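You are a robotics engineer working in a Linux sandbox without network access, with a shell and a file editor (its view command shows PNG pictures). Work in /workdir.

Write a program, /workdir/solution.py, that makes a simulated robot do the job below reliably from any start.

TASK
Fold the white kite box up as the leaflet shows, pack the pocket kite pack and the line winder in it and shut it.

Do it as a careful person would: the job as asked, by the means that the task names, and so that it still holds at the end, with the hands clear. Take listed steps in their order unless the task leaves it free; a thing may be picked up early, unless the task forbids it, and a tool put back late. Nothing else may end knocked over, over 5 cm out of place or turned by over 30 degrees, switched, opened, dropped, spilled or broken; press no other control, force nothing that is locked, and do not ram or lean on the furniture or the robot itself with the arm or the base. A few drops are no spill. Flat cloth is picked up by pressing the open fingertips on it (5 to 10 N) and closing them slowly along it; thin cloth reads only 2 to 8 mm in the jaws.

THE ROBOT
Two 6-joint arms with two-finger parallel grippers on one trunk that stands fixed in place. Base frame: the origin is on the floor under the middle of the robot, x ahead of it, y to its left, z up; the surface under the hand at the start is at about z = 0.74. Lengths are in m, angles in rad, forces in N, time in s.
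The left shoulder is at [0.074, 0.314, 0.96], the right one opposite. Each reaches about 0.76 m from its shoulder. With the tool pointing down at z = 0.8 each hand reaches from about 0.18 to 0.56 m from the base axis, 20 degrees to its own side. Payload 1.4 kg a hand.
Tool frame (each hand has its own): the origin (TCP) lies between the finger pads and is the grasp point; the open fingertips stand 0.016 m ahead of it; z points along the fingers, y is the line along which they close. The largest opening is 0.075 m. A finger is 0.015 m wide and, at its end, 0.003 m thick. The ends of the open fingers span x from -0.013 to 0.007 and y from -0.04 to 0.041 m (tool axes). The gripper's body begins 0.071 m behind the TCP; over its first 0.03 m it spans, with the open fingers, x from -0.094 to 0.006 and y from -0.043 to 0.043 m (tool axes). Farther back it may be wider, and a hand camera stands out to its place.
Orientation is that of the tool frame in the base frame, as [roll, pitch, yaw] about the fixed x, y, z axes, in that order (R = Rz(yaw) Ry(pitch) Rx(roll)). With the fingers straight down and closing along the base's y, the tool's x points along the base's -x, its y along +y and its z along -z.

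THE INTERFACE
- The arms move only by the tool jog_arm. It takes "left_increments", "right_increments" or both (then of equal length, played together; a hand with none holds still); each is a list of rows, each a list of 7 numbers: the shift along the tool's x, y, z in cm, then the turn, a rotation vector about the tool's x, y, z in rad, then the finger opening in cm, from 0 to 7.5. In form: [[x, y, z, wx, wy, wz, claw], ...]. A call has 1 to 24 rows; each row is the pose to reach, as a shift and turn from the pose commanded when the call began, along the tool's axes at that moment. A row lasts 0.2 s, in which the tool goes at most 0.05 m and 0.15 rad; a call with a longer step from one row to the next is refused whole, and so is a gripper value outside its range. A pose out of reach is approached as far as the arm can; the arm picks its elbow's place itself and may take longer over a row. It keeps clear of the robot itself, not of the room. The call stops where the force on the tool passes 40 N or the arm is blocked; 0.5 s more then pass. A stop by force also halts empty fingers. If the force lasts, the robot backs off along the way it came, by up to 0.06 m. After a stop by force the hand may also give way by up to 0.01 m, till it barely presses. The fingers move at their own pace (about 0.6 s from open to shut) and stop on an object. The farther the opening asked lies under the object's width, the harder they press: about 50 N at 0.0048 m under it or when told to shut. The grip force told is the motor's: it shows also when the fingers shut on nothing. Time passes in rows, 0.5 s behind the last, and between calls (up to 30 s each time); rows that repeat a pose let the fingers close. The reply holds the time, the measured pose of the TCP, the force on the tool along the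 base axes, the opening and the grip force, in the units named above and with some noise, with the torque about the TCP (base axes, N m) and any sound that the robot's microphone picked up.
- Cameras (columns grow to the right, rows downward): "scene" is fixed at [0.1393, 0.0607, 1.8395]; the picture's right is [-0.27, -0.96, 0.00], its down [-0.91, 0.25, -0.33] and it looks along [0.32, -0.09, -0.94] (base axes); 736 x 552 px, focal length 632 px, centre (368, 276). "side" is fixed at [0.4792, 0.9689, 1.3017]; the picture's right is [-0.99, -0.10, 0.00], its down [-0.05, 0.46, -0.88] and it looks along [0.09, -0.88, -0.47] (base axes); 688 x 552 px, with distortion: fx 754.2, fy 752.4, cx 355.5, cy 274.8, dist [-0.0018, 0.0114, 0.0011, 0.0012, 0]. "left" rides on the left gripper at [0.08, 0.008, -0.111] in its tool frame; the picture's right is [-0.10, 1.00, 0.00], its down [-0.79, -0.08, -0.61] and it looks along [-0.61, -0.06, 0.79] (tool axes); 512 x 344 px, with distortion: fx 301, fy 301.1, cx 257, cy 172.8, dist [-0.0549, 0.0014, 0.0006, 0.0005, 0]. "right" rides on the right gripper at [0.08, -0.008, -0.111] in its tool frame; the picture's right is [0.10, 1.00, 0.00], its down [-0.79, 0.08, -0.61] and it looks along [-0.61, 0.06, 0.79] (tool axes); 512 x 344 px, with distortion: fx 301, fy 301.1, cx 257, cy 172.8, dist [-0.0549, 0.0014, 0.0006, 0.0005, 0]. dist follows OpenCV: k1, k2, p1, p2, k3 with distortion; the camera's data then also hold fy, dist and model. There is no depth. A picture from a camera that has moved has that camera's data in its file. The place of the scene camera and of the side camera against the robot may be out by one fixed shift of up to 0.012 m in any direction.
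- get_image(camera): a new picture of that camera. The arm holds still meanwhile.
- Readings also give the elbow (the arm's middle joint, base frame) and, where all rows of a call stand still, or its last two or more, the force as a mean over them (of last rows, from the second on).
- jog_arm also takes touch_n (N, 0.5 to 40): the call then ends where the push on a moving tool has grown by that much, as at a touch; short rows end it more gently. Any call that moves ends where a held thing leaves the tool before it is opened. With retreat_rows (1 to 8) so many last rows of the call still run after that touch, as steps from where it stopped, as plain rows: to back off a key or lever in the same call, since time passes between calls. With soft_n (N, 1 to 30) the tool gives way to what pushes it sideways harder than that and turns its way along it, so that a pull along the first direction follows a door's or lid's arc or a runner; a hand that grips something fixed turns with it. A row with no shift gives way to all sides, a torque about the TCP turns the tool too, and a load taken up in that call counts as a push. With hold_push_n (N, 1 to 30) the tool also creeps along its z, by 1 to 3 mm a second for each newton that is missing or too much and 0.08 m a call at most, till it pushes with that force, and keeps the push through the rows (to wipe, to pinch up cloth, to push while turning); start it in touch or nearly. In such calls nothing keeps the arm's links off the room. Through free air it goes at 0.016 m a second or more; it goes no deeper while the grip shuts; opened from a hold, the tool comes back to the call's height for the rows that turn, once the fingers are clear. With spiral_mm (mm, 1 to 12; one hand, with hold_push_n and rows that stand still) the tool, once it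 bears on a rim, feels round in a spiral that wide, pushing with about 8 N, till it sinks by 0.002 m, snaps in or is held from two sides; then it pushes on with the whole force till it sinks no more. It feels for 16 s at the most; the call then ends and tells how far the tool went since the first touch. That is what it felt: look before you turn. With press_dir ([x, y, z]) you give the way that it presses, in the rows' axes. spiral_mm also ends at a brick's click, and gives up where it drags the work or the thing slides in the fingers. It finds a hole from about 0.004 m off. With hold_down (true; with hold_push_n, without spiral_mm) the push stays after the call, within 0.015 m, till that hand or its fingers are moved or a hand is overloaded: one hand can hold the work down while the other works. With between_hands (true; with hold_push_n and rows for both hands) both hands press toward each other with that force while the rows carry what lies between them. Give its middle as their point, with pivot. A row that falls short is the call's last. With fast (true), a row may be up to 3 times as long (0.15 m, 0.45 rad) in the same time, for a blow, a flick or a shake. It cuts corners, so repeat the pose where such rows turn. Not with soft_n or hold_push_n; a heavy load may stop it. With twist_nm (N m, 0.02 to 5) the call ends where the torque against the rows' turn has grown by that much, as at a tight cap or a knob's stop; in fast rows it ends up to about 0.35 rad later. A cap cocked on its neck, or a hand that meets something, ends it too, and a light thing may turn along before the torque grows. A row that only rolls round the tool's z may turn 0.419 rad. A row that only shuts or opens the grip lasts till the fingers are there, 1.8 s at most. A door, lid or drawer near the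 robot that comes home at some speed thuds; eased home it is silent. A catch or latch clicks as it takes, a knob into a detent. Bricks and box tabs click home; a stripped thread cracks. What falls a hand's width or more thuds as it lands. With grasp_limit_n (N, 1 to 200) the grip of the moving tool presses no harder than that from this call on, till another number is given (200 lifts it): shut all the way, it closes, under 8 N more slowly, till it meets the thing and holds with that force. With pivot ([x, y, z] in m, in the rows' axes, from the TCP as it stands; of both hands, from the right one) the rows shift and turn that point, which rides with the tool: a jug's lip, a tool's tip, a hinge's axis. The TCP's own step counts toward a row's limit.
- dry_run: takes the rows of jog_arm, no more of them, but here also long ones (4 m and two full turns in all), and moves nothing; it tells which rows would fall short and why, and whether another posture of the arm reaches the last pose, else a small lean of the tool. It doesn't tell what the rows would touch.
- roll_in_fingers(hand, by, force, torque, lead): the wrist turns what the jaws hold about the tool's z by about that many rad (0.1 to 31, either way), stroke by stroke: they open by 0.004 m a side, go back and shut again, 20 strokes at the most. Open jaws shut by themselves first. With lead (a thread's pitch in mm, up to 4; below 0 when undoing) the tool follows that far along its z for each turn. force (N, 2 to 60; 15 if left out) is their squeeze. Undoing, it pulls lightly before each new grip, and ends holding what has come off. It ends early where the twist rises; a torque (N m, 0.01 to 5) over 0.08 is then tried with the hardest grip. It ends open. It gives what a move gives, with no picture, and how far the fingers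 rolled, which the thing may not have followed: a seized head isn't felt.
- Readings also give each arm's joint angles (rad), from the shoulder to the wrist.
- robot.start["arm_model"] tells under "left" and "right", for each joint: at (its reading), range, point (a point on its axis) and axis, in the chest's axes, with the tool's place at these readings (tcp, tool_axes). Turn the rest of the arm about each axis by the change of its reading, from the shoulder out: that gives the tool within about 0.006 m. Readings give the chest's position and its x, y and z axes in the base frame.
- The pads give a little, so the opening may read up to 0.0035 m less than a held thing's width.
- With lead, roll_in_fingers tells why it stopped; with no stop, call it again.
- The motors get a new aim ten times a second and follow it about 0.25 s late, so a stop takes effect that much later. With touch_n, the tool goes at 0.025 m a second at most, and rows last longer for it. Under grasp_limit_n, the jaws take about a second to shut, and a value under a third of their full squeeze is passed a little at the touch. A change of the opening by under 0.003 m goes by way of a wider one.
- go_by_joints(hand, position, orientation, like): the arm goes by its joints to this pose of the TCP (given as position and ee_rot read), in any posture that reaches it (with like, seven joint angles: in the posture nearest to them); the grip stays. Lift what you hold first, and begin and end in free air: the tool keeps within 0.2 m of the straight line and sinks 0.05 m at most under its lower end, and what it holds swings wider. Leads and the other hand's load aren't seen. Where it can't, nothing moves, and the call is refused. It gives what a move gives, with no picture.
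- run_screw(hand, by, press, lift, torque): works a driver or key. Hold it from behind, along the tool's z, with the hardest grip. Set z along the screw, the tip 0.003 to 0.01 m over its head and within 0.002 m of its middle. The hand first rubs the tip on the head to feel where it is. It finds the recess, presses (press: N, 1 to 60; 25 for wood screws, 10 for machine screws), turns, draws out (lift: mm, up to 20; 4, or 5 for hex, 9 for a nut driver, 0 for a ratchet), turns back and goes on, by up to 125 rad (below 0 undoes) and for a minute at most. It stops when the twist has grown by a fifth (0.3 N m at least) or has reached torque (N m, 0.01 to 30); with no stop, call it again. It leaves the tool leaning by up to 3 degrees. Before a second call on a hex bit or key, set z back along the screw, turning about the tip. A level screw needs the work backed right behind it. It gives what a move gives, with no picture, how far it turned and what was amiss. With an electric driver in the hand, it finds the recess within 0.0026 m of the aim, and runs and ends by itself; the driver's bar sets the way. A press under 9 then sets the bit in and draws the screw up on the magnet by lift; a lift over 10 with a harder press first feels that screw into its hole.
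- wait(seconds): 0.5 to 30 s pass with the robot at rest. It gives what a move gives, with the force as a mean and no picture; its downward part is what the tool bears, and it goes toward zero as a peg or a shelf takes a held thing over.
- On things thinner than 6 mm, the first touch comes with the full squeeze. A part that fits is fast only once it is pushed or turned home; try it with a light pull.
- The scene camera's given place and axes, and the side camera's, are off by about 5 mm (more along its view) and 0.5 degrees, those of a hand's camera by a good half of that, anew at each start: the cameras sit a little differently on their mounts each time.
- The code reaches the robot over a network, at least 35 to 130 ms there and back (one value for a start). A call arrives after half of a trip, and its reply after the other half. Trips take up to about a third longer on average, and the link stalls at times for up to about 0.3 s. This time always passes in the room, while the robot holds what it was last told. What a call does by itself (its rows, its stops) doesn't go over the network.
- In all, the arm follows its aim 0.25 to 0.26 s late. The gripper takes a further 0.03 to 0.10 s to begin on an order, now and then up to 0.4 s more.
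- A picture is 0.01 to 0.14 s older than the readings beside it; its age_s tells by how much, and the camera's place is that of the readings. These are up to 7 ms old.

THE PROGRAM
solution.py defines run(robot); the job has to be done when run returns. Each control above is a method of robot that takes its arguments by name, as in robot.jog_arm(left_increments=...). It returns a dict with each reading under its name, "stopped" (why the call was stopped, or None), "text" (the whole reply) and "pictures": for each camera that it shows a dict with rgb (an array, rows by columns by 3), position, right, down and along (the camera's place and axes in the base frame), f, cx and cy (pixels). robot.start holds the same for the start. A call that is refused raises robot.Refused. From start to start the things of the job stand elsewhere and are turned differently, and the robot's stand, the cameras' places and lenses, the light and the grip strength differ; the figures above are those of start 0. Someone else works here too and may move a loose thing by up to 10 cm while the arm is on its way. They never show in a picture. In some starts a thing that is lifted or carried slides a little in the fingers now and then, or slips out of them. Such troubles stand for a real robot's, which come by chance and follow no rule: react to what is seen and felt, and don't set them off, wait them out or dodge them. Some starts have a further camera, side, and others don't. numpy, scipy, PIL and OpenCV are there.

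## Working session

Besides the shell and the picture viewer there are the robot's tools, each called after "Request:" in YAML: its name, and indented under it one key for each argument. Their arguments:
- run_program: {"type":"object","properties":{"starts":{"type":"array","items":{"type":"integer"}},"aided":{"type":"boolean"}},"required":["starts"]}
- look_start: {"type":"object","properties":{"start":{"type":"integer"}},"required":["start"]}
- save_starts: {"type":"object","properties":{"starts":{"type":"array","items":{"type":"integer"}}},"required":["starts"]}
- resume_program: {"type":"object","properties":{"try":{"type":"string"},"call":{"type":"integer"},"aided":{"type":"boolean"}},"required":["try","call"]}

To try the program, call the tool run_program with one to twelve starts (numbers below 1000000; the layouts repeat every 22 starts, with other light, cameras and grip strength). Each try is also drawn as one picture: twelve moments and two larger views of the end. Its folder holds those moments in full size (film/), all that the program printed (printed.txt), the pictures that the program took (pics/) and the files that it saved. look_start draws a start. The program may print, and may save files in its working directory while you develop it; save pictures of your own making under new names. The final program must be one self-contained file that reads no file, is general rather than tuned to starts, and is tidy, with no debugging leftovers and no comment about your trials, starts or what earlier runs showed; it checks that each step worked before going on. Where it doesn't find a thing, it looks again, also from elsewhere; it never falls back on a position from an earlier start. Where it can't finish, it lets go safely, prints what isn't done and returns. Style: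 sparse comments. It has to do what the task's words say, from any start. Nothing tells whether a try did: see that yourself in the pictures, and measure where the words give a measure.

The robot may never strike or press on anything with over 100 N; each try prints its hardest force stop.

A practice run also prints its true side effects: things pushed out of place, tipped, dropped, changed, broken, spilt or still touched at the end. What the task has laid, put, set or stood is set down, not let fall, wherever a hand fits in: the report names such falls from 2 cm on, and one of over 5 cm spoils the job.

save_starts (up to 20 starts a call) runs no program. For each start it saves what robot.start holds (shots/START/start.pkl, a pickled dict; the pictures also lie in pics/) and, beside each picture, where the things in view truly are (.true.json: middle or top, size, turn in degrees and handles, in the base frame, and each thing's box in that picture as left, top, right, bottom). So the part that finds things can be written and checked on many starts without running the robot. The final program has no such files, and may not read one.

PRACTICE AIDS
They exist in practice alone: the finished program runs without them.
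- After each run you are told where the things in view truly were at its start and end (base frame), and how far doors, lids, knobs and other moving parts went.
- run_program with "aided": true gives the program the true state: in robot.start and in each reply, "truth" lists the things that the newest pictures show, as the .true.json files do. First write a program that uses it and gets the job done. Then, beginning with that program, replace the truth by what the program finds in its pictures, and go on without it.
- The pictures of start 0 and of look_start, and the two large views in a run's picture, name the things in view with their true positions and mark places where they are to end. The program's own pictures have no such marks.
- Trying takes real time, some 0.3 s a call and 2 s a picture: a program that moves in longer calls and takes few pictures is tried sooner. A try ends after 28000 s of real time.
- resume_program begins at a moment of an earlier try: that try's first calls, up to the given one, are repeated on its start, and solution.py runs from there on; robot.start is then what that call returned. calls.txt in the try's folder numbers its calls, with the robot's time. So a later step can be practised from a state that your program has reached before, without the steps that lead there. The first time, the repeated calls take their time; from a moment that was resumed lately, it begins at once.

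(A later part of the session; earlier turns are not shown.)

Request:
run_program:
  starts: [23,24,26,28,29,31,32,33,34,35,36,37]
  aided: true

```text
start 23: the program ran to its end; ended at 1236 s after 590 calls; force stops 1, the hardest at 40 N; side effects: none; picture: runs/074_start23/film.png
truly, at the start (base frame, m): white kite box middle [0.491, 0.003, 0.741], turned 115.0 degrees; pocket kite pack middle [0.455, 0.335, 0.749], turned 33.0 degrees; white kite box inside top [0.487, 0.001, 0.743], turned 115.0 degrees; line winder middle [0.341, -0.37, 0.748], turned -158.0 degrees; white kite box left lid wing middle [0.378, -0.162, 0.741], turned to 0.0 degrees (shut 90.0, open 0.0); white kite box lid middle [0.336, -0.068, 0.741], turned to -0.0 degrees (shut 90.0, open 0.0); white kite box left back ear middle [0.462, -0.137, 0.741], turned to 0.0 degrees (shut 90.0, open 0.0); white kite box tuck flap middle [0.262, -0.101, 0.741], turned to -0.0 degrees (shut 90.0, open 0.0); white kite box back wall middle [0.412, -0.033, 0.741], turned to -0.0 degrees (shut 90.0, open 0.0); white kite box right lid wing middle [0.292, 0.026, 0.741], turned to 0.0 degrees (shut 90.0, open 0.0); white kite box left outer wall middle [0.542, -0.109, 0.741], turned to -0.0 degrees (shut 90.0, open 0.0); white kite box left wall top middle [0.556, -0.139, 0.741], turned to 0.0 degrees (shut 90.0, open 0.0); white kite box right back ear middle [0.366, 0.072, 0.741], turned to 0.0 degrees (shut 90.0, open 0.0); white kite box left inner wall middle [0.569, -0.168, 0.741], turned to 0.0 degrees (shut 90.0, open 0.0); white kite box right inner wall middle [0.412, 0.174, 0.741], turned to 0.0 degrees (shut 90.0, open 0.0); white kite box right wall top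 middle [0.426, 0.145, 0.741], turned to 0.0 degrees (shut 90.0, open 0.0)
truly, at the end (base frame, m): white kite box middle [0.415, 0.006, 0.741], turned -88.0 degrees; white kite box left wall top middle [0.412, 0.096, 0.801], turned to 80.3 degrees (shut 90.0, open 0.0); white kite box right wall top middle [0.419, -0.085, 0.801], turned to 80.5 degrees (shut 90.0, open 0.0); white kite box left outer wall middle [0.412, 0.099, 0.771], turned to 89.6 degrees (shut 90.0, open 0.0); white kite box left front ear middle [0.377, 0.094, 0.772], turned to 89.5 degrees (shut 90.0, open 0.0); white kite box left lid wing middle [0.414, 0.087, 0.777], turned to 90.6 degrees (shut 90.0, open 0.0); white kite box left inner wall middle [0.412, 0.092, 0.773], turned to 98.9 degrees (shut 90.0, open 0.0); white kite box right front ear middle [0.384, -0.086, 0.772], turned to 89.5 degrees (shut 90.0, open 0.0); white kite box right outer wall middle [0.419, -0.088, 0.771], turned to 89.6 degrees (shut 90.0, open 0.0); white kite box right inner wall middle [0.419, -0.081, 0.773], turned to 98.7 degrees (shut 90.0, open 0.0); white kite box lid middle [0.417, 0.006, 0.798], turned to 92.4 degrees (shut 90.0, open 0.0); white kite box tuck flap middle [0.362, 0.004, 0.77], turned to 86.8 degrees (shut 90.0, open 0.0); white kite box front wall middle [0.355, 0.003, 0.771], turned to 83.4 degrees (shut 90.0, open 0.0); white kite box back wall middle [0.472, 0.008, 0.771], turned to 89.9 degrees (shut 90.0, open 0.0)
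truly, parts that move: white kite box left lid wing turns from 90 (shut) to 0 (open) degrees: 0 at the start, -0.7 to 158.4 on the way, 90.6 at the end; white kite box lid turns from 90 (shut) to 0 (open) degrees: -0 at the start, -39.4 to 92.5 on the way, 92.4 at the end; white kite box left back ear turns from 90 (shut) to 0 (open) degrees: 0 at the start, -5.9 to 150.8 on the way, 89.5 at the end; white kite box tuck flap turns from 90 (shut) to 0 (open) degrees: -0 at the start, -4.7 to 119.7 on the way, 86.8 at the end; white kite box back wall turns from 90 (shut) to 0 (open) degrees: -0 at the start, -0 to 138.6 on the way, 89.9 at the end; white kite box right lid wing turns from 90 (shut) to 0 (open) degrees: 0 at the start, 0 to 159.2 on the way, 91 at the end; white kite box left outer wall turns from 90 (shut) to 0 (open) degrees: -0 at the start, -0.2 to 90.4 on the way, 89.6 at the end; white kite box left wall top turns from 90 (shut) to 0 (open) degrees: 0 at the start, -1.7 to 96.2 on the way, 80.3 at the end

start 24: the program ran to its end; ended at 148 s after 80 calls; force stops 0; side effects: none; picture: runs/074_start24/film.png
truly, at the start (base frame, m): white kite box middle [0.501, 0.173, 0.741], turned -176.0 degrees; pocket kite pack middle [0.381, 0.382, 0.749], turned -129.0 degrees; white kite box inside top [0.502, 0.169, 0.743], turned -176.0 degrees; line winder middle [0.36, -0.264, 0.748], turned -124.0 degrees; white kite box right lid wing middle [0.411, -0.005, 0.741], turned to 0.0 degrees (shut 90.0, open 0.0); white kite box right front ear middle [0.381, 0.249, 0.741], turned to -0.0 degrees (shut 90.0, open 0.0); white kite box right back ear middle [0.393, 0.08, 0.741], turned to 0.0 degrees (shut 90.0,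 open 0.0); white kite box right wall top middle [0.346, 0.162, 0.741], turned to 0.0 degrees (shut 90.0, open 0.0); white kite box right inner wall middle [0.314, 0.159, 0.741], turned to 0.0 degrees (shut 90.0, open 0.0); white kite box right outer wall middle [0.379, 0.164, 0.741], turned to -0.0 degrees (shut 90.0, open 0.0); white kite box front wall middle [0.495, 0.259, 0.741], turned to 0.0 degrees (shut 90.0, open 0.0); white kite box tuck flap middle [0.52, -0.077, 0.741], turned to -0.0 degrees (shut 90.0, open 0.0); white kite box lid middle [0.514, 0.003, 0.741], turned to -0.0 degrees (shut 90.0, open 0.0); white kite box back wall middle [0.508, 0.087, 0.741], turned to -0.0 degrees (shut 90.0, open 0.0); white kite box left front ear middle [0.61, 0.266, 0.741], turned to -0.0 degrees (shut 90.0, open 0.0); white kite box left lid wing middle [0.617, 0.01, 0.741], turned to 0.0 degrees (shut 90.0, open 0.0)
truly, at the end (base frame, m): white kite box middle [0.501, 0.173, 0.741], turned -176.0 degrees; pocket kite pack middle [0.381, 0.382, 0.749], turned -129.0 degrees; white kite box inside top [0.502, 0.169, 0.743], turned -176.0 degrees; line winder middle [0.301, -0.411, 0.748], turned -146.0 degrees; white kite box right front ear middle [0.381, 0.249, 0.741], turned to -0.0 degrees (shut 90.0, open 0.0); white kite box right outer wall middle [0.379, 0.164, 0.741], turned to -0.0 degrees (shut 90.0, open 0.0); white kite box right wall top middle [0.346, 0.162, 0.741], turned to 0.0 degrees (shut 90.0, open 0.0); white kite box front wall middle [0.495, 0.259, 0.741], turned to 0.0 degrees (shut 90.0, open 0.0); white kite box right inner wall middle [0.314, 0.159, 0.741], turned to 0.0 degrees (shut 90.0, open 0.0); white kite box right back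 ear middle [0.393, 0.08, 0.741], turned to 0.0 degrees (shut 90.0, open 0.0); white kite box back wall middle [0.508, 0.087, 0.741], turned to -0.0 degrees (shut 90.0, open 0.0); white kite box tuck flap middle [0.52, -0.077, 0.741], turned to -0.0 degrees (shut 90.0, open 0.0); white kite box left front ear middle [0.61, 0.266, 0.741], turned to -0.0 degrees (shut 90.0, open 0.0); white kite box right lid wing middle [0.411, -0.005, 0.741], turned to 0.0 degrees (shut 90.0, open 0.0); white kite box left outer wall middle [0.624, 0.182, 0.741], turned to -0.0 degrees (shut 90.0, open 0.0); white kite box lid middle [0.514, 0.003, 0.741], turned to -0.0 degrees (shut 90.0, open 0.0)
truly, parts that move: white kite box right lid wing turns from 90 (shut) to 0 (open) degrees: 0 at the start, 0 to 0 on the way, 0 at the end; white kite box right front ear turns from 90 (shut) to 0 (open) degrees: -0 at the start, -0 to -0 on the way, -0 at the end; white kite box right back ear turns from 90 (shut) to 0 (open) degrees: 0 at the start, 0 to 0 on the way, 0 at the end; white kite box right wall top turns from 90 (shut) to 0 (open) degrees: 0 at the start, 0 to 0 on the way, 0 at the end; white kite box right inner wall turns from 90 (shut) to 0 (open) degrees: 0 at the start, 0 to 0 on the way, 0 at the end; white kite box right outer wall turns from 90 (shut) to 0 (open) degrees: -0 at the start, -0 to -0 on the way, -0 at the end; white kite box front wall turns from 90 (shut) to 0 (open) degrees: 0 at the start, 0 to 0 on the way, 0 at the end; white kite box tuck flap turns from 90 (shut) to 0 (open) degrees: -0 at the start, -0 to -0 on the way, -0 at the end

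start 26: the program ran to its end; ended at 1690 s after 711 calls; force stops 0; side effects: none; picture: runs/074_start26/film.png
truly, at the start (base frame, m): white kite box middle [0.513, 0.078, 0.741], turned 20.0 degrees; pocket kite pack middle [0.412, 0.502, 0.749], turned 44.0 degrees; white kite box inside top [0.511, 0.081, 0.743], turned 20.0 degrees; line winder middle [0.557, -0.159, 0.748], turned 125.0 degrees; white kite box left lid wing middle [0.356, 0.203, 0.741], turned to 0.0 degrees (shut 90.0, open 0.0); white kite box left back ear middle [0.376, 0.117, 0.741], turned to 0.0 degrees (shut 90.0, open 0.0); white kite box left inner wall middle [0.336, 0.013, 0.741], turned to 0.0 degrees (shut 90.0, open 0.0); white kite box left wall top middle [0.366, 0.024, 0.741], turned to 0.0 degrees (shut 90.0, open 0.0); white kite box left outer wall middle [0.397, 0.035, 0.741], turned to -0.0 degrees (shut 90.0, open 0.0); white kite box lid middle [0.454, 0.238, 0.741], turned to -0.0 degrees (shut 90.0, open 0.0); white kite box tuck flap middle [0.426, 0.313, 0.741], turned to -0.0 degrees (shut 90.0, open 0.0); white kite box back wall middle [0.483, 0.158, 0.741], turned to -0.0 degrees (shut 90.0, open 0.0); white kite box left front ear middle [0.434, -0.042, 0.741], turned to -0.0 degrees (shut 90.0, open 0.0); white kite box right lid wing middle [0.551, 0.274, 0.741], turned to 0.0 degrees (shut 90.0, open 0.0); white kite box right back ear middle [0.591, 0.197, 0.741], turned to 0.0 degrees (shut 90.0, open 0.0); white kite box front wall middle [0.542, -0.003, 0.741], turned to 0.0 degrees (shut 90.0, open 0.0)
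truly, at the end (base frame, m): white kite box middle [0.407, -0.005, 0.741], turned -90.0 degrees; white kite box right wall top middle [0.407, -0.095, 0.801], turned to 80.7 degrees (shut 90.0, open 0.0); white kite box left wall top middle [0.407, 0.085, 0.801], turned to 80.7 degrees (shut 90.0, open 0.0); white kite box right outer wall middle [0.407, -0.099, 0.771], turned to 89.6 degrees (shut 90.0, open 0.0); white kite box right lid wing middle [0.406, -0.086, 0.78], turned to 92.2 degrees (shut 90.0, open 0.0); white kite box right front ear middle [0.372, -0.095, 0.772], turned to 89.5 degrees (shut 90.0, open 0.0); white kite box right inner wall middle [0.407, -0.091, 0.773], turned to 98.5 degrees (shut 90.0, open 0.0); white kite box left lid wing middle [0.406, 0.077, 0.78], turned to 89.5 degrees (shut 90.0, open 0.0); white kite box left outer wall middle [0.407, 0.088, 0.771], turned to 89.6 degrees (shut 90.0, open 0.0); white kite box left front ear middle [0.372, 0.085, 0.772], turned to 89.5 degrees (shut 90.0, open 0.0); white kite box left inner wall middle [0.407, 0.081, 0.773], turned to 98.5 degrees (shut 90.0, open 0.0); white kite box lid middle [0.407, -0.005, 0.802], turned to 87.4 degrees (shut 90.0, open 0.0); white kite box tuck flap middle [0.352, -0.005, 0.777], turned to 91.2 degrees (shut 90.0, open 0.0); white kite box front wall middle [0.347, -0.005, 0.771], turned to 83.6 degrees (shut 90.0, open 0.0); white kite box back wall middle [0.463, -0.005, 0.771], turned to 91.2 degrees (shut 90.0, open 0.0)
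truly, parts that move: white kite box left lid wing turns from 90 (shut) to 0 (open) degrees: 0 at the start, -0.6 to 156.2 on the way, 89.5 at the end; white kite box left back ear turns from 90 (shut) to 0 (open) degrees: 0 at the start, -1.3 to 149.9 on the way, 90 at the end; white kite box left inner wall turns from 90 (shut) to 0 (open) degrees: 0 at the start, -0.3 to 109.6 on the way, 98.5 at the end; white kite box left wall top turns from 90 (shut) to 0 (open) degrees: 0 at the start, -1.9 to 97.7 on the way, 80.7 at the end; white kite box left outer wall turns from 90 (shut) to 0 (open) degrees: -0 at the start, -0.2 to 90.4 on the way, 89.6 at the end; white kite box lid turns from 90 (shut) to 0 (open) degrees: -0 at the start, -42.4 to 91.2 on the way, 87.4 at the end; white kite box tuck flap turns from 90 (shut) to 0 (open) degrees: -0 at the start, -5.1 to 128.4 on the way, 91.2 at the end; white kite box back wall turns from 90 (shut) to 0 (open) degrees: -0 at the start, -0.3 to 138.6 on the way, 91.2 at the end

start 28: the program ran to its end; ended at 1151 s after 540 calls; force stops 0; side effects: none; picture: runs/074_start28/film.png
truly, at the start (base frame, m): white kite box middle [0.448, -0.01, 0.741], turned -98.0 degrees; pocket kite pack middle [0.464, 0.352, 0.749], turned 8.0 degrees; white kite box inside top [0.452, -0.01, 0.743], turned -98.0 degrees; line winder middle [0.512, -0.401, 0.748], turned -127.0 degrees; white kite box right front ear middle [0.348, -0.111, 0.741], turned to -0.0 degrees (shut 90.0, open 0.0); white kite box right wall top middle [0.426, -0.164, 0.741], turned to 0.0 degrees (shut 90.0, open 0.0); white kite box right outer wall middle [0.43, -0.132, 0.741], turned to -0.0 degrees (shut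 90.0, open 0.0); white kite box right inner wall middle [0.421, -0.196, 0.741], turned to 0.0 degrees (shut 90.0, open 0.0); white kite box front wall middle [0.363, 0.002, 0.741], turned to 0.0 degrees (shut 90.0, open 0.0); white kite box left front ear middle [0.38, 0.116, 0.741], turned to -0.0 degrees (shut 90.0, open 0.0); white kite box right back ear middle [0.515, -0.136, 0.741], turned to 0.0 degrees (shut 90.0, open 0.0); white kite box left outer wall middle [0.465, 0.112, 0.741], turned to -0.0 degrees (shut 90.0, open 0.0); white kite box left wall top middle [0.47, 0.144, 0.741], turned to 0.0 degrees (shut 90.0, open 0.0); white kite box left inner wall middle [0.475, 0.176, 0.741], turned to 0.0 degrees (shut 90.0, open 0.0); white kite box back wall middle [0.533, -0.022, 0.741], turned to -0.0 degrees (shut 90.0, open 0.0); white kite box right lid wing middle [0.603, -0.137, 0.741], turned to 0.0 degrees (shut 90.0, open 0.0)
truly, at the end (base frame, m): white kite box middle [0.396, -0.001, 0.741], turned -89.0 degrees; white kite box right wall top middle [0.398, -0.091, 0.801], turned to 81.3 degrees (shut 90.0, open 0.0); white kite box left wall top middle [0.395, 0.089, 0.801], turned to 80.8 degrees (shut 90.0, open 0.0); white kite box right outer wall middle [0.398, -0.094, 0.771], turned to 89.6 degrees (shut 90.0, open 0.0); white kite box right front ear middle [0.363, -0.091, 0.772], turned to 89.5 degrees (shut 90.0, open 0.0); white kite box right inner wall middle [0.398, -0.087, 0.773], turned to 98.0 degrees (shut 90.0, open 0.0); white kite box left outer wall middle [0.395, 0.093, 0.771], turned to 89.6 degrees (shut 90.0, open 0.0); white kite box right lid wing middle [0.399, -0.081, 0.777], turned to 94.7 degrees (shut 90.0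, open 0.0); white kite box left inner wall middle [0.395, 0.086, 0.773], turned to 98.5 degrees (shut 90.0, open 0.0); white kite box left front ear middle [0.36, 0.089, 0.772], turned to 89.5 degrees (shut 90.0, open 0.0); white kite box lid middle [0.398, -0.001, 0.798], turned to 92.2 degrees (shut 90.0, open 0.0); white kite box tuck flap middle [0.343, -0.002, 0.77], turned to 87.0 degrees (shut 90.0, open 0.0); white kite box front wall middle [0.337, -0.002, 0.771], turned to 83.8 degrees (shut 90.0, open 0.0); white kite box back wall middle [0.453, 0.0, 0.771], turned to 90.1 degrees (shut 90.0, open 0.0)
truly, parts that move: white kite box right front ear turns from 90 (shut) to 0 (open) degrees: -0 at the start, -30.4 to 150.7 on the way, 89.5 at the end; white kite box right wall top turns from 90 (shut) to 0 (open) degrees: 0 at the start, -1.3 to 98.1 on the way, 81.3 at the end; white kite box right outer wall turns from 90 (shut) to 0 (open) degrees: -0 at the start, -0.2 to 90.5 on the way, 89.6 at the end; white kite box right inner wall turns from 90 (shut) to 0 (open) degrees: 0 at the start, -0.1 to 109.5 on the way, 98 at the end; white kite box front wall turns from 90 (shut) to 0 (open) degrees: 0 at the start, 0 to 149.2 on the way, 83.8 at the end; white kite box left front ear turns from 90 (shut) to 0 (open) degrees: -0 at the start, -30.4 to 149.7 on the way, 89.5 at the end; white kite box right back ear turns from 90 (shut) to 0 (open) degrees: 0 at the start, -5.6 to 146.5 on the way, 89.5 at the end; white kite box left outer wall turns from 90 (shut) to 0 (open) degrees: -0 at the start, -0.2 to 90.5 on the way, 89.6 at the end

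start 29: the program ran to its end; ended at 1345 s after 621 calls; force stops 1, the hardest at 40 N; side effects: none; picture: runs/074_start29/film.png
truly, at the start (base frame, m): white kite box middle [0.418, 0.08, 0.741], turned -43.0 degrees; pocket kite pack middle [0.583, 0.446, 0.749], turned 68.0 degrees; white kite box inside top [0.421, 0.083, 0.743], turned -43.0 degrees; line winder middle [0.431, -0.178, 0.748], turned -129.0 degrees; white kite box front wall middle [0.36, 0.017, 0.741], turned to 0.0 degrees (shut 90.0, open 0.0); white kite box left front ear middle [0.277, 0.096, 0.741], turned to -0.0 degrees (shut 90.0, open 0.0); white kite box right front ear middle [0.445, -0.06, 0.741], turned to -0.0 degrees (shut 90.0, open 0.0); white kite box left outer wall middle [0.328, 0.164, 0.741], turned to -0.0 degrees (shut 90.0, open 0.0); white kite box left wall top middle [0.304, 0.186, 0.741], turned to -0.0 degrees (shut 90.0, open 0.0); white kite box right outer wall middle [0.508, -0.004, 0.741], turned to -0.0 degrees (shut 90.0, open 0.0); white kite box left inner wall middle [0.281, 0.208, 0.741], turned to 0.0 degrees (shut 90.0, open 0.0); white kite box right wall top middle [0.532, -0.026, 0.741], turned to 0.0 degrees (shut 90.0, open 0.0); white kite box back wall middle [0.477, 0.143, 0.741], turned to -0.0 degrees (shut 90.0, open 0.0); white kite box left back ear middle [0.392, 0.22, 0.741], turned to 0.0 degrees (shut 90.0, open 0.0); white kite box right inner wall middle [0.556, -0.048, 0.741], turned to 0.0 degrees (shut 90.0, open 0.0); white kite box right back ear middle [0.56, 0.064, 0.741], turned to 0.0 degrees (shut 90.0, open 0.0)
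truly, at the end (base frame, m): white kite box middle [0.408, -0.005, 0.741], turned -89.0 degrees; white kite box right wall top middle [0.41, -0.095, 0.801], turned to 80.9 degrees (shut 90.0, open 0.0); white kite box left wall top middle [0.406, 0.086, 0.801], turned to 80.0 degrees (shut 90.0, open 0.0); white kite box right outer wall middle [0.411, -0.098, 0.771], turned to 89.6 degrees (shut 90.0, open 0.0); white kite box right front ear middle [0.377, -0.096, 0.772], turned to 89.5 degrees (shut 90.0, open 0.0); white kite box right inner wall middle [0.41, -0.091, 0.773], turned to 98.3 degrees (shut 90.0, open 0.0); white kite box left outer wall middle [0.406, 0.089, 0.771], turned to 89.6 degrees (shut 90.0, open 0.0); white kite box left front ear middle [0.372, 0.085, 0.772], turned to 89.5 degrees (shut 90.0, open 0.0); white kite box left inner wall middle [0.406, 0.082, 0.773], turned to 99.2 degrees (shut 90.0, open 0.0); white kite box lid middle [0.41, -0.005, 0.798], turned to 92.5 degrees (shut 90.0, open 0.0); white kite box tuck flap middle [0.355, -0.006, 0.77], turned to 86.8 degrees (shut 90.0, open 0.0); white kite box front wall middle [0.349, -0.006, 0.771], turned to 85.3 degrees (shut 90.0, open 0.0); white kite box back wall middle [0.465, -0.003, 0.771], turned to 89.8 degrees (shut 90.0, open 0.0)
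truly, parts that move: white kite box front wall turns from 90 (shut) to 0 (open) degrees: 0 at the start, 0 to 149 on the way, 85.3 at the end; white kite box left front ear turns from 90 (shut) to 0 (open) degrees: -0 at the start, -29.6 to 152 on the way, 89.5 at the end; white kite box right front ear turns from 90 (shut) to 0 (open) degrees: -0 at the start, -29.6 to 152.4 on the way, 89.5 at the end; white kite box left outer wall turns from 90 (shut) to 0 (open) degrees: -0 at the start, -0.2 to 90.5 on the way, 89.6 at the end; white kite box left wall top turns from 90 (shut) to 0 (open) degrees: -0 at the start, -0.1 to 97.3 on the way, 80 at the end; white kite box right outer wall turns from 90 (shut) to 0 (open) degrees: -0 at the start, -0.2 to 91.3 on the way, 89.6 at the end; white kite box left inner wall turns from 90 (shut) to 0 (open) degrees: 0 at the start, -0.3 to 109.7 on the way, 99.2 at the end; white kite box right wall top turns from 90 (shut) to 0 (open) degrees: 0 at the start, -0.1 to 97.7 on the way, 80.9 at the end

start 31: the program ran to its end; ended at 1177 s after 561 calls; force stops 0; side effects: none; picture: runs/074_start31/film.png
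truly, at the start (base frame, m): white kite box middle [0.503, 0.064, 0.741], turned 177.0 degrees; pocket kite pack middle [0.536, 0.404, 0.749], turned -58.0 degrees; white kite box inside top [0.503, 0.06, 0.743], turned 177.0 degrees; line winder middle [0.378, -0.269, 0.748], turned -20.0 degrees; white kite box right lid wing middle [0.392, -0.102, 0.741], turned to 0.0 degrees (shut 90.0, open 0.0); white kite box right back ear middle [0.385, -0.015, 0.741], turned to 0.0 degrees (shut 90.0, open 0.0); white kite box lid middle [0.495, -0.106, 0.741], turned to -0.0 degrees (shut 90.0, open 0.0); white kite box tuck flap middle [0.492, -0.187, 0.741], turned to -0.0 degrees (shut 90.0, open 0.0); white kite box right inner wall middle [0.315, 0.073, 0.741], turned to 0.0 degrees (shut 90.0, open 0.0); white kite box right wall top middle [0.348, 0.071, 0.741], turned to 0.0 degrees (shut 90.0, open 0.0); white kite box right outer wall middle [0.38, 0.07, 0.741], turned to -0.0 degrees (shut 90.0, open 0.0); white kite box back wall middle [0.499, -0.022, 0.741], turned to -0.0 degrees (shut 90.0, open 0.0); white kite box left lid wing middle [0.599, -0.112, 0.741], turned to 0.0 degrees (shut 90.0, open 0.0); white kite box right front ear middle [0.393, 0.154, 0.741], turned to -0.0 degrees (shut 90.0, open 0.0); white kite box left back ear middle [0.614, -0.026, 0.741], turned to 0.0 degrees (shut 90.0, open 0.0); white kite box front wall middle [0.507, 0.15, 0.741], turned to 0.0 degrees (shut 90.0, open 0.0)
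truly, at the end (base frame, m): white kite box middle [0.414, -0.001, 0.741], turned -86.0 degrees; white kite box left wall top middle [0.408, 0.089, 0.801], turned to 80.8 degrees (shut 90.0, open 0.0); white kite box right wall top middle [0.42, -0.091, 0.801], turned to 80.5 degrees (shut 90.0, open 0.0); white kite box right front ear middle [0.385, -0.093, 0.772], turned to 89.5 degrees (shut 90.0, open 0.0); white kite box left outer wall middle [0.408, 0.093, 0.771], turned to 89.6 degrees (shut 90.0, open 0.0); white kite box right outer wall middle [0.42, -0.094, 0.771], turned to 89.6 degrees (shut 90.0, open 0.0); white kite box left front ear middle [0.374, 0.087, 0.772], turned to 89.5 degrees (shut 90.0, open 0.0); white kite box left inner wall middle [0.409, 0.085, 0.773], turned to 98.4 degrees (shut 90.0, open 0.0); white kite box left lid wing middle [0.411, 0.08, 0.777], turned to 93.0 degrees (shut 90.0, open 0.0); white kite box right inner wall middle [0.42, -0.087, 0.773], turned to 98.7 degrees (shut 90.0, open 0.0); white kite box lid middle [0.416, -0.001, 0.798], turned to 92.2 degrees (shut 90.0, open 0.0); white kite box front wall middle [0.355, -0.005, 0.771], turned to 83.6 degrees (shut 90.0, open 0.0); white kite box tuck flap middle [0.361, -0.004, 0.77], turned to 87.0 degrees (shut 90.0, open 0.0); white kite box back wall middle [0.471, 0.003, 0.771], turned to 90.1 degrees (shut 90.0, open 0.0)
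truly, parts that move: white kite box right lid wing turns from 90 (shut) to 0 (open) degrees: 0 at the start, 0 to 166 on the way, 95.1 at the end; white kite box right back ear turns from 90 (shut) to 0 (open) degrees: 0 at the start, -5.5 to 152.1 on the way, 89.5 at the end; white kite box lid turns from 90 (shut) to 0 (open) degrees: -0 at the start, -42.5 to 92.3 on the way, 92.2 at the end; white kite box tuck flap turns from 90 (shut) to 0 (open) degrees: -0 at the start, -4.2 to 121.9 on the way, 87 at the end; white kite box right inner wall turns from 90 (shut) to 0 (open) degrees: 0 at the start, -0.2 to 109.8 on the way, 98.7 at the end; white kite box right wall top turns from 90 (shut) to 0 (open) degrees: 0 at the start, -1.8 to 97.7 on the way, 80.5 at the end; white kite box right outer wall turns from 90 (shut) to 0 (open) degrees: -0 at the start, -0.2 to 91 on the way, 89.6 at the end; white kite box back wall turns from 90 (shut) to 0 (open) degrees: -0 at the start, -0.1 to 138.4 on the way, 90.1 at the end

start 32: the program ran to its end; ended at 1221 s after 566 calls; force stops 1, the hardest at 40 N; side effects: none; picture: runs/074_start32/film.png
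truly, at the start (base frame, m): white kite box middle [0.371, 0.007, 0.741], turned -63.0 degrees; pocket kite pack middle [0.413, 0.308, 0.749], turned 164.0 degrees; white kite box inside top [0.374, 0.008, 0.743], turned -63.0 degrees; line winder middle [0.348, -0.284, 0.748], turned 105.0 degrees; white kite box left outer wall middle [0.314, 0.116, 0.741], turned to -0.0 degrees (shut 90.0, open 0.0); white kite box left wall top middle [0.299, 0.145, 0.741], turned to 0.0 degrees (shut 90.0, open 0.0); white kite box left inner wall middle [0.284, 0.174, 0.741], turned to 0.0 degrees (shut 90.0, open 0.0); white kite box left front ear middle [0.243, 0.07, 0.741], turned to -0.0 degrees (shut 90.0, open 0.0); white kite box left back ear middle [0.393, 0.148, 0.741], turned to 0.0 degrees (shut 90.0, open 0.0); white kite box front wall middle [0.295, -0.033, 0.741], turned to 0.0 degrees (shut 90.0, open 0.0); white kite box back wall middle [0.447, 0.046, 0.741], turned to -0.0 degrees (shut 90.0, open 0.0); white kite box left lid wing middle [0.475, 0.177, 0.741], turned to 0.0 degrees (shut 90.0, open 0.0); white kite box right front ear middle [0.349, -0.134, 0.741], turned to -0.0 degrees (shut 90.0, open 0.0); white kite box lid middle [0.522, 0.085, 0.741], turned to -0.0 degrees (shut 90.0, open 0.0); white kite box right outer wall middle [0.427, -0.103, 0.741], turned to -0.0 degrees (shut 90.0, open 0.0); white kite box right wall top middle [0.443, -0.132, 0.741], turned to 0.0 degrees (shut 90.0, open 0.0)
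truly, at the end (base frame, m): white kite box middle [0.4, -0.005, 0.741], turned -88.0 degrees; white kite box right wall top middle [0.404, -0.095, 0.801], turned to 83.7 degrees (shut 90.0, open 0.0); white kite box left wall top middle [0.396, 0.085, 0.801], turned to 81.7 degrees (shut 90.0, open 0.0); white kite box right front ear middle [0.369, -0.097, 0.772], turned to 89.5 degrees (shut 90.0, open 0.0); white kite box right outer wall middle [0.404, -0.099, 0.771], turned to 89.5 degrees (shut 90.0, open 0.0); white kite box right inner wall middle [0.403, -0.091, 0.772], turned to 95.5 degrees (shut 90.0, open 0.0); white kite box right lid wing middle [0.404, -0.086, 0.777], turned to 93.3 degrees (shut 90.0, open 0.0); white kite box left outer wall middle [0.396, 0.088, 0.771], turned to 89.6 degrees (shut 90.0, open 0.0); white kite box left front ear middle [0.361, 0.083, 0.772], turned to 89.5 degrees (shut 90.0, open 0.0); white kite box left lid wing middle [0.397, 0.077, 0.777], turned to 90.7 degrees (shut 90.0, open 0.0); white kite box left inner wall middle [0.396, 0.081, 0.772], turned to 97.5 degrees (shut 90.0, open 0.0); white kite box lid middle [0.401, -0.005, 0.798], turned to 91.8 degrees (shut 90.0, open 0.0); white kite box tuck flap middle [0.346, -0.007, 0.77], turned to 87.5 degrees (shut 90.0, open 0.0); white kite box front wall middle [0.34, -0.008, 0.771], turned to 83.6 degrees (shut 90.0, open 0.0); white kite box back wall middle [0.456, -0.003, 0.771], turned to 90.5 degrees (shut 90.0, open 0.0)
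truly, parts that move: white kite box left outer wall turns from 90 (shut) to 0 (open) degrees: -0 at the start, -0.2 to 90.5 on the way, 89.6 at the end; white kite box left wall top turns from 90 (shut) to 0 (open) degrees: 0 at the start, -0.1 to 98.7 on the way, 81.7 at the end; white kite box left inner wall turns from 90 (shut) to 0 (open) degrees: 0 at the start, -0.1 to 109.9 on the way, 97.5 at the end; white kite box left front ear turns from 90 (shut) to 0 (open) degrees: -0 at the start, -31 to 151.4 on the way, 89.5 at the end; white kite box left back ear turns from 90 (shut) to 0 (open) degrees: 0 at the start, -1.2 to 149.4 on the way, 89.5 at the end; white kite box front wall turns from 90 (shut) to 0 (open) degrees: 0 at the start, 0 to 149.4 on the way, 83.6 at the end; white kite box back wall turns from 90 (shut) to 0 (open) degrees: -0 at the start, -0 to 139.3 on the way, 90.5 at the end; white kite box left lid wing turns from 90 (shut) to 0 (open) degrees: 0 at the start, -0.1 to 158.4 on the way, 90.7 at the end

start 33: the program ran to its end; ended at 1268 s after 595 calls; force stops 0; side effects: none; picture: runs/074_start33/film.png
truly, at the start (base frame, m): white kite box middle [0.427, 0.127, 0.741], turned -88.0 degrees; pocket kite pack middle [0.482, 0.465, 0.749], turned -140.0 degrees; white kite box inside top [0.431, 0.127, 0.743], turned -88.0 degrees; line winder middle [0.51, -0.203, 0.748], turned 90.0 degrees; white kite box left front ear middle [0.338, 0.238, 0.741], turned to -0.0 degrees (shut 90.0, open 0.0); white kite box front wall middle [0.342, 0.123, 0.741], turned to 0.0 degrees (shut 90.0, open 0.0); white kite box left outer wall middle [0.422, 0.249, 0.741], turned to -0.0 degrees (shut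 90.0, open 0.0); white kite box left wall top middle [0.421, 0.282, 0.741], turned to 0.0 degrees (shut 90.0, open 0.0); white kite box left inner wall middle [0.419, 0.315, 0.741], turned to 0.0 degrees (shut 90.0, open 0.0); white kite box left back ear middle [0.507, 0.245, 0.741], turned to 0.0 degrees (shut 90.0, open 0.0); white kite box back wall middle [0.513, 0.13, 0.741], turned to -0.0 degrees (shut 90.0, open 0.0); white kite box right front ear middle [0.348, 0.008, 0.741], turned to -0.0 degrees (shut 90.0, open 0.0); white kite box right outer wall middle [0.433, 0.004, 0.741], turned to -0.0 degrees (shut 90.0, open 0.0); white kite box left lid wing middle [0.594, 0.237, 0.741], turned to 0.0 degrees (shut 90.0, open 0.0); white kite box right wall top middle [0.434, -0.029, 0.741], turned to 0.0 degrees (shut 90.0, open 0.0); white kite box right back ear middle [0.517, 0.015, 0.741], turned to 0.0 degrees (shut 90.0, open 0.0)
truly, at the end (base frame, m): white kite box middle [0.389, -0.001, 0.741], turned -88.0 degrees; white kite box right wall top middle [0.392, -0.091, 0.801], turned to 80.6 degrees (shut 90.0, open 0.0); white kite box left wall top middle [0.386, 0.089, 0.801], turned to 81.2 degrees (shut 90.0, open 0.0); white kite box right outer wall middle [0.392, -0.095, 0.771], turned to 89.6 degrees (shut 90.0, open 0.0); white kite box right front ear middle [0.357, -0.092, 0.772], turned to 89.5 degrees (shut 90.0, open 0.0); white kite box right inner wall middle [0.392, -0.087, 0.773], turned to 98.6 degrees (shut 90.0, open 0.0); white kite box right lid wing middle [0.395, -0.081, 0.777], turned to 95.0 degrees (shut 90.0, open 0.0); white kite box left outer wall middle [0.386, 0.092, 0.771], turned to 89.6 degrees (shut 90.0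, open 0.0); white kite box left lid wing middle [0.389, 0.08, 0.777], turned to 92.4 degrees (shut 90.0, open 0.0); white kite box left inner wall middle [0.387, 0.085, 0.773], turned to 98.0 degrees (shut 90.0, open 0.0); white kite box left front ear middle [0.352, 0.088, 0.772], turned to 89.5 degrees (shut 90.0, open 0.0); white kite box lid middle [0.392, -0.001, 0.798], turned to 93.4 degrees (shut 90.0, open 0.0); white kite box tuck flap middle [0.337, -0.003, 0.77], turned to 85.7 degrees (shut 90.0, open 0.0); white kite box front wall middle [0.33, -0.003, 0.771], turned to 83.5 degrees (shut 90.0, open 0.0); white kite box back wall middle [0.446, 0.001, 0.771], turned to 88.9 degrees (shut 90.0, open 0.0)
truly, parts that move: white kite box left front ear turns from 90 (shut) to 0 (open) degrees: -0 at the start, -29.2 to 150.9 on the way, 89.5 at the end; white kite box front wall turns from 90 (shut) to 0 (open) degrees: 0 at the start, 0 to 148.9 on the way, 83.5 at the end; white kite box left outer wall turns from 90 (shut) to 0 (open) degrees: -0 at the start, -0.2 to 90.5 on the way, 89.6 at the end; white kite box left wall top turns from 90 (shut) to 0 (open) degrees: 0 at the start, -1.5 to 98.3 on the way, 81.2 at the end; white kite box left inner wall turns from 90 (shut) to 0 (open) degrees: 0 at the start, -0.5 to 109.3 on the way, 98 at the end; white kite box left back ear turns from 90 (shut) to 0 (open) degrees: 0 at the start, -1.3 to 148.6 on the way, 89.5 at the end; white kite box back wall turns from 90 (shut) to 0 (open) degrees: -0 at the start, -0.1 to 138.5 on the way, 88.9 at the end; white kite box right front ear turns from 90 (shut) to 0 (open) degrees: -0 at the start, -29.2 to 151.5 on the way, 89.5 at the end

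start 34: the program ran to its end; ended at 1739 s after 903 calls; force stops 1, the hardest at 40 N; side effects: gift box is still touched; picture: runs/074_start34/film.png
truly, at the start (base frame, m): white kite box middle [0.419, 0.295, 0.741], turned -152.0 degrees; pocket kite pack middle [0.415, 0.524, 0.749], turned 44.0 degrees; white kite box inside top [0.421, 0.291, 0.743], turned -152.0 degrees; line winder middle [0.345, -0.173, 0.748], turned 155.0 degrees; white kite box right lid wing middle [0.409, 0.095, 0.741], turned to 0.0 degrees (shut 90.0, open 0.0); white kite box right back ear middle [0.358, 0.166, 0.741], turned to 0.0 degrees (shut 90.0, open 0.0); white kite box right inner wall middle [0.253, 0.206, 0.741], turned to 0.0 degrees (shut 90.0, open 0.0); white kite box right wall top middle [0.282, 0.221, 0.741], turned to 0.0 degrees (shut 90.0, open 0.0); white kite box right outer wall middle [0.311, 0.236, 0.741], turned to -0.0 degrees (shut 90.0, open 0.0); white kite box lid middle [0.5, 0.145, 0.741], turned to -0.0 degrees (shut 90.0, open 0.0); white kite box tuck flap middle [0.538, 0.074, 0.741], turned to -0.0 degrees (shut 90.0, open 0.0); white kite box back wall middle [0.46, 0.219, 0.741], turned to -0.0 degrees (shut 90.0, open 0.0); white kite box right front ear middle [0.278, 0.315, 0.741], turned to -0.0 degrees (shut 90.0, open 0.0); white kite box front wall middle [0.378, 0.37, 0.741], turned to 0.0 degrees (shut 90.0, open 0.0); white kite box left lid wing middle [0.591, 0.193, 0.741], turned to 0.0 degrees (shut 90.0, open 0.0)
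truly, at the end (base frame, m): white kite box middle [0.404, -0.002, 0.741], turned -89.0 degrees; pocket kite pack middle [0.415, 0.524, 0.749], turned 44.0 degrees; white kite box inside top [0.408, -0.002, 0.743], turned -89.0 degrees; line winder middle [0.424, -0.227, 0.748], turned 124.0 degrees; white kite box right wall top middle [0.407, -0.147, 0.778], turned to 6.2 degrees (shut 90.0, open 0.0); white kite box right inner wall middle [0.407, -0.135, 0.805], turned to 78.4 degrees (shut 90.0, open 0.0); white kite box left front ear middle [0.368, 0.089, 0.771], turned to 84.8 degrees (shut 90.0, open 0.0); white kite box front wall middle [0.346, -0.004, 0.771], turned to 86.0 degrees (shut 90.0, open 0.0); white kite box left back ear middle [0.439, 0.089, 0.774], turned to 88.8 degrees (shut 90.0, open 0.0); white kite box right outer wall middle [0.406, -0.12, 0.759], turned to 35.2 degrees (shut 90.0, open 0.0); white kite box back wall middle [0.466, -0.001, 0.771], turned to 79.9 degrees (shut 90.0, open 0.0); white kite box left outer wall middle [0.402, 0.12, 0.742], turned to 0.1 degrees (shut 90.0, open 0.0); white kite box right front ear middle [0.372, -0.095, 0.771], turned to 85.3 degrees (shut 90.0, open 0.0); white kite box right back ear middle [0.443, -0.093, 0.774], turned to 87.5 degrees (shut 90.0, open 0.0); white kite box left wall top middle [0.401, 0.153, 0.742], turned to 0.1 degrees (shut 90.0, open 0.0); white kite box right lid wing middle [0.484, -0.105, 0.854], turned to -0.5 degrees (shut 90.0, open 0.0)
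truly, parts that move: white kite box right lid wing turns from 90 (shut) to 0 (open) degrees: 0 at the start, -3.3 to 0.1 on the way, -0.5 at the end; white kite box right back ear turns from 90 (shut) to 0 (open) degrees: 0 at the start, -6.3 to 150 on the way, 87.5 at the end; white kite box right inner wall turns from 90 (shut) to 0 (open) degrees: 0 at the start, -0.7 to 140.7 on the way, 78.4 at the end; white kite box right wall top turns from 90 (shut) to 0 (open) degrees: 0 at the start, -12.4 to 60.3 on the way, 6.2 at the end; white kite box right outer wall turns from 90 (shut) to 0 (open) degrees: -0 at the start, -0.2 to 90.5 on the way, 35.2 at the end; white kite box lid turns from 90 (shut) to 0 (open) degrees: -0 at the start, -4 to 14.6 on the way, -0.7 at the end; white kite box tuck flap turns from 90 (shut) to 0 (open) degrees: -0 at the start, -4.6 to 1.1 on the way, 0 at the end; white kite box back wall turns from 90 (shut) to 0 (open) degrees: -0 at the start, -0.1 to 138.9 on the way, 79.9 at the end

start 35: the program ran to its end; ended at 1172 s after 561 calls; force stops 0; side effects: none; picture: runs/074_start35/film.png
truly, at the start (base frame, m): white kite box middle [0.485, 0.025, 0.741], turned 130.0 degrees; pocket kite pack middle [0.427, 0.367, 0.749], turned -148.0 degrees; white kite box inside top [0.482, 0.022, 0.743], turned 130.0 degrees; line winder middle [0.558, -0.254, 0.748], turned 64.0 degrees; white kite box right inner wall middle [0.363, 0.168, 0.741], turned to 0.0 degrees (shut 90.0, open 0.0); white kite box right wall top middle [0.384, 0.143, 0.741], turned to 0.0 degrees (shut 90.0, open 0.0); white kite box right outer wall middle [0.406, 0.118, 0.741], turned to -0.0 degrees (shut 90.0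, open 0.0); white kite box right front ear middle [0.475, 0.167, 0.741], turned to -0.0 degrees (shut 90.0, open 0.0); white kite box right back ear middle [0.346, 0.057, 0.741], turned to 0.0 degrees (shut 90.0, open 0.0); white kite box front wall middle [0.551, 0.08, 0.741], turned to 0.0 degrees (shut 90.0, open 0.0); white kite box right lid wing middle [0.288, -0.008, 0.741], turned to 0.0 degrees (shut 90.0, open 0.0); white kite box back wall middle [0.42, -0.031, 0.741], turned to -0.0 degrees (shut 90.0, open 0.0); white kite box lid middle [0.356, -0.086, 0.741], turned to -0.0 degrees (shut 90.0, open 0.0); white kite box left front ear middle [0.624, -0.008, 0.741], turned to -0.0 degrees (shut 90.0, open 0.0); white kite box left outer wall middle [0.565, -0.069, 0.741], turned to -0.0 degrees (shut 90.0, open 0.0); white kite box left back ear middle [0.495, -0.118, 0.741], turned to 0.0 degrees (shut 90.0, open 0.0)
truly, at the end (base frame, m): white kite box middle [0.421, -0.001, 0.741], turned -88.0 degrees; white kite box right wall top middle [0.424, -0.091, 0.801], turned to 80.7 degrees (shut 90.0, open 0.0); white kite box left wall top middle [0.417, 0.089, 0.801], turned to 80.5 degrees (shut 90.0, open 0.0); white kite box right front ear middle [0.389, -0.092, 0.772], turned to 89.5 degrees (shut 90.0, open 0.0); white kite box right outer wall middle [0.424, -0.094, 0.771], turned to 89.6 degrees (shut 90.0, open 0.0); white kite box left outer wall middle [0.417, 0.092, 0.771], turned to 89.6 degrees (shut 90.0, open 0.0); white kite box right inner wall middle [0.424, -0.087, 0.773], turned to 98.5 degrees (shut 90.0, open 0.0); white kite box left front ear middle [0.383, 0.088, 0.772], turned to 89.5 degrees (shut 90.0, open 0.0);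 white kite box right lid wing middle [0.425, -0.082, 0.777], turned to 92.5 degrees (shut 90.0, open 0.0); white kite box left inner wall middle [0.418, 0.085, 0.773], turned to 98.7 degrees (shut 90.0, open 0.0); white kite box lid middle [0.422, -0.001, 0.798], turned to 91.9 degrees (shut 90.0, open 0.0); white kite box front wall middle [0.361, -0.003, 0.771], turned to 83.5 degrees (shut 90.0, open 0.0); white kite box tuck flap middle [0.367, -0.003, 0.77], turned to 87.4 degrees (shut 90.0, open 0.0); white kite box back wall middle [0.477, 0.001, 0.771], turned to 90.4 degrees (shut 90.0, open 0.0)
truly, parts that move: white kite box right inner wall turns from 90 (shut) to 0 (open) degrees: 0 at the start, -0.1 to 109.4 on the way, 98.5 at the end; white kite box right wall top turns from 90 (shut) to 0 (open) degrees: 0 at the start, -1.9 to 97.6 on the way, 80.7 at the end; white kite box right outer wall turns from 90 (shut) to 0 (open) degrees: -0 at the start, -0.2 to 90.8 on the way, 89.6 at the end; white kite box right front ear turns from 90 (shut) to 0 (open) degrees: -0 at the start, -31.4 to 149.9 on the way, 89.5 at the end; white kite box right back ear turns from 90 (shut) to 0 (open) degrees: 0 at the start, -5.5 to 148.2 on the way, 89.5 at the end; white kite box front wall turns from 90 (shut) to 0 (open) degrees: 0 at the start, 0 to 149.5 on the way, 83.5 at the end; white kite box right lid wing turns from 90 (shut) to 0 (open) degrees: 0 at the start, 0 to 161.3 on the way, 92.5 at the end; white kite box back wall turns from 90 (shut) to 0 (open) degrees: -0 at the start, -0.1 to 138.4 on the way, 90.4 at the end

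start 36: the program ran to its end; ended at 1518 s after 682 calls; force stops 1, the hardest at 40 N; side effects: none; picture: runs/074_start36/film.png
truly, at the start (base frame, m): white kite box middle [0.373, -0.082, 0.741], turned -105.0 degrees; pocket kite pack middle [0.343, 0.305, 0.749], turned -106.0 degrees; white kite box inside top [0.377, -0.083, 0.743], turned -105.0 degrees; line winder middle [0.399, -0.467, 0.748], turned 33.0 degrees; white kite box right back ear middle [0.425, -0.215, 0.741], turned to 0.0 degrees (shut 90.0, open 0.0); white kite box right wall top middle [0.333, -0.233, 0.741], turned to 0.0 degrees (shut 90.0, open 0.0); white kite box right outer wall middle [0.342, -0.201, 0.741], turned to -0.0 degrees (shut 90.0, open 0.0); white kite box right inner wall middle [0.325, -0.264, 0.741], turned to 0.0 degrees (shut 90.0, open 0.0); white kite box right lid wing middle [0.512, -0.226, 0.741], turned to 0.0 degrees (shut 90.0, open 0.0); white kite box right front ear middle [0.262, -0.171, 0.741], turned to -0.0 degrees (shut 90.0, open 0.0); white kite box back wall middle [0.456, -0.104, 0.741], turned to -0.0 degrees (shut 90.0, open 0.0); white kite box left front ear middle [0.321, 0.051, 0.741], turned to -0.0 degrees (shut 90.0, open 0.0); white kite box lid middle [0.538, -0.126, 0.741], turned to -0.0 degrees (shut 90.0, open 0.0); white kite box front wall middle [0.29, -0.06, 0.741], turned to 0.0 degrees (shut 90.0, open 0.0); white kite box left outer wall middle [0.404, 0.037, 0.741], turned to -0.0 degrees (shut 90.0, open 0.0); white kite box left wall top middle [0.413, 0.069, 0.741], turned to 0.0 degrees (shut 90.0, open 0.0)
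truly, at the end (base frame, m): white kite box middle [0.449, 0.003, 0.741], turned -74.0 degrees; pocket kite pack middle [0.476, 0.011, 0.752], turned 105.0 degrees; white kite box inside top [0.453, 0.004, 0.743], turned -74.0 degrees; line winder middle [0.419, -0.004, 0.751], turned 105.0 degrees; white kite box left lid wing middle [0.429, 0.082, 0.816], turned to 90.6 degrees (shut 90.0, open 0.0); white kite box left wall top middle [0.424, 0.089, 0.801], turned to 80.6 degrees (shut 90.0, open 0.0); white kite box right lid wing middle [0.475, -0.075, 0.816], turned to 91.4 degrees (shut 90.0, open 0.0); white kite box right wall top middle [0.475, -0.084, 0.801], turned to 80.5 degrees (shut 90.0, open 0.0); white kite box tuck flap middle [0.398, -0.013, 0.868], turned to 30.3 degrees (shut 90.0, open 0.0); white kite box left outer wall middle [0.423, 0.092, 0.771], turned to 89.6 degrees (shut 90.0, open 0.0); white kite box left inner wall middle [0.425, 0.085, 0.773], turned to 98.6 degrees (shut 90.0, open 0.0); white kite box left back ear middle [0.456, 0.099, 0.771], turned to 89.5 degrees (shut 90.0, open 0.0); white kite box right front ear middle [0.445, -0.093, 0.769], turned to 89.5 degrees (shut 90.0, open 0.0); white kite box right outer wall middle [0.476, -0.087, 0.771], turned to 89.6 degrees (shut 90.0, open 0.0); white kite box right inner wall middle [0.474, -0.08, 0.773], turned to 98.7 degrees (shut 90.0, open 0.0); white kite box lid middle [0.465, 0.007, 0.833], turned to 57.8 degrees (shut 90.0, open 0.0)
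truly, parts that move: white kite box right back ear turns from 90 (shut) to 0 (open) degrees: 0 at the start, -6.1 to 151.4 on the way, 89.5 at the end; white kite box right wall top turns from 90 (shut) to 0 (open) degrees: 0 at the start, -0.1 to 97.6 on the way, 80.5 at the end; white kite box right outer wall turns from 90 (shut) to 0 (open) degrees: -0 at the start, -0.2 to 91.3 on the way, 89.6 at the end; white kite box right inner wall turns from 90 (shut) to 0 (open) degrees: 0 at the start, -0.6 to 113 on the way, 98.7 at the end; white kite box right lid wing turns from 90 (shut) to 0 (open) degrees: 0 at the start, 0 to 160 on the way, 91.4 at the end; white kite box right front ear turns from 90 (shut) to 0 (open) degrees: -0 at the start, -29.9 to 149.1 on the way, 89.5 at the end; white kite box back wall turns from 90 (shut) to 0 (open) degrees: -0 at the start, -0.1 to 138.7 on the way, 86 at the end; white kite box left front ear turns from 90 (shut) to 0 (open) degrees: -0 at the start, -29.9 to 157 on the way, 89.5 at the end

start 37: the program ran to its end; ended at 1739 s after 737 calls; force stops 0; side effects: none; picture: runs/074_start37/film.png
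truly, at the start (base frame, m): white kite box middle [0.482, 0.181, 0.741], turned 140.0 degrees; pocket kite pack middle [0.366, 0.438, 0.749], turned 138.0 degrees; white kite box inside top [0.48, 0.178, 0.743], turned 140.0 degrees; line winder middle [0.357, -0.232, 0.748], turned 23.0 degrees; white kite box tuck flap middle [0.322, -0.012, 0.741], turned to -0.0 degrees (shut 90.0, open 0.0); white kite box lid middle [0.373, 0.05, 0.741], turned to -0.0 degrees (shut 90.0, open 0.0); white kite box right lid wing middle [0.293, 0.116, 0.741], turned to 0.0 degrees (shut 90.0, open 0.0); white kite box right inner wall middle [0.338, 0.302, 0.741], turned to 0.0 degrees (shut 90.0, open 0.0); white kite box right wall top middle [0.363, 0.281, 0.741], turned to 0.0 degrees (shut 90.0, open 0.0); white kite box left lid wing middle [0.453, -0.017, 0.741], turned to 0.0 degrees (shut 90.0, open 0.0); white kite box right outer wall middle [0.388, 0.26, 0.741], turned to -0.0 degrees (shut 90.0, open 0.0); white kite box right back ear middle [0.34, 0.19, 0.741], turned to 0.0 degrees (shut 90.0, open 0.0); white kite box right front ear middle [0.448, 0.32, 0.741], turned to -0.0 degrees (shut 90.0, open 0.0); white kite box back wall middle [0.427, 0.115, 0.741], turned to -0.0 degrees (shut 90.0, open 0.0); white kite box left back ear middle [0.517, 0.043, 0.741], turned to 0.0 degrees (shut 90.0, open 0.0); white kite box front wall middle [0.537, 0.247, 0.741], turned to 0.0 degrees (shut 90.0, open 0.0)
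truly, at the end (base frame, m): white kite box middle [0.401, -0.004, 0.741], turned -88.0 degrees; line winder middle [0.377, 0.0, 0.751], turned 93.0 degrees; white kite box right wall top middle [0.404, -0.094, 0.801], turned to 80.6 degrees (shut 90.0, open 0.0); white kite box left wall top middle [0.399, 0.086, 0.801], turned to 83.3 degrees (shut 90.0, open 0.0); white kite box right lid wing middle [0.407, -0.085, 0.783], turned to 93.1 degrees (shut 90.0, open 0.0); white kite box right outer wall middle [0.404, -0.097, 0.771], turned to 89.6 degrees (shut 90.0, open 0.0); white kite box right front ear middle [0.369, -0.095, 0.772], turned to 89.5 degrees (shut 90.0, open 0.0); white kite box right inner wall middle [0.404, -0.09, 0.773], turned to 98.6 degrees (shut 90.0, open 0.0); white kite box left lid wing middle [0.402, 0.077, 0.783], turned to 91.8 degrees (shut 90.0, open 0.0); white kite box left outer wall middle [0.399, 0.09, 0.771], turned to 89.5 degrees (shut 90.0, open 0.0); white kite box left front ear middle [0.364, 0.085, 0.772], turned to 89.4 degrees (shut 90.0, open 0.0); white kite box left inner wall middle [0.399, 0.082, 0.772], turned to 96.0 degrees (shut 90.0, open 0.0); white kite box lid middle [0.407, -0.004, 0.805], turned to 88.9 degrees (shut 90.0, open 0.0); white kite box tuck flap middle [0.349, -0.005, 0.784], turned to 87.9 degrees (shut 90.0, open 0.0); white kite box front wall middle [0.342, -0.006, 0.771], turned to 83.8 degrees (shut 90.0, open 0.0); white kite box back wall middle [0.46, -0.002, 0.771], turned to 86.3 degrees (shut 90.0, open 0.0)
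truly, parts that move: white kite box tuck flap turns from 90 (shut) to 0 (open) degrees: -0 at the start, -4.9 to 128.7 on the way, 87.9 at the end; white kite box lid turns from 90 (shut) to 0 (open) degrees: -0 at the start, -38.6 to 96.4 on the way, 88.9 at the end; white kite box right lid wing turns from 90 (shut) to 0 (open) degrees: 0 at the start, 0 to 163.5 on the way, 93.1 at the end; white kite box right inner wall turns from 90 (shut) to 0 (open) degrees: 0 at the start, -0.1 to 110.4 on the way, 98.6 at the end; white kite box right wall top turns from 90 (shut) to 0 (open) degrees: 0 at the start, 0 to 98 on the way, 80.6 at the end; white kite box left lid wing turns from 90 (shut) to 0 (open) degrees: 0 at the start, -0.8 to 160.8 on the way, 91.8 at the end; white kite box right outer wall turns from 90 (shut) to 0 (open) degrees: -0 at the start, -0.2 to 91.3 on the way, 89.6 at the end; white kite box right back ear turns from 90 (shut) to 0 (open) degrees: 0 at the start, -6.1 to 149.4 on the way, 89.5 at the end
```

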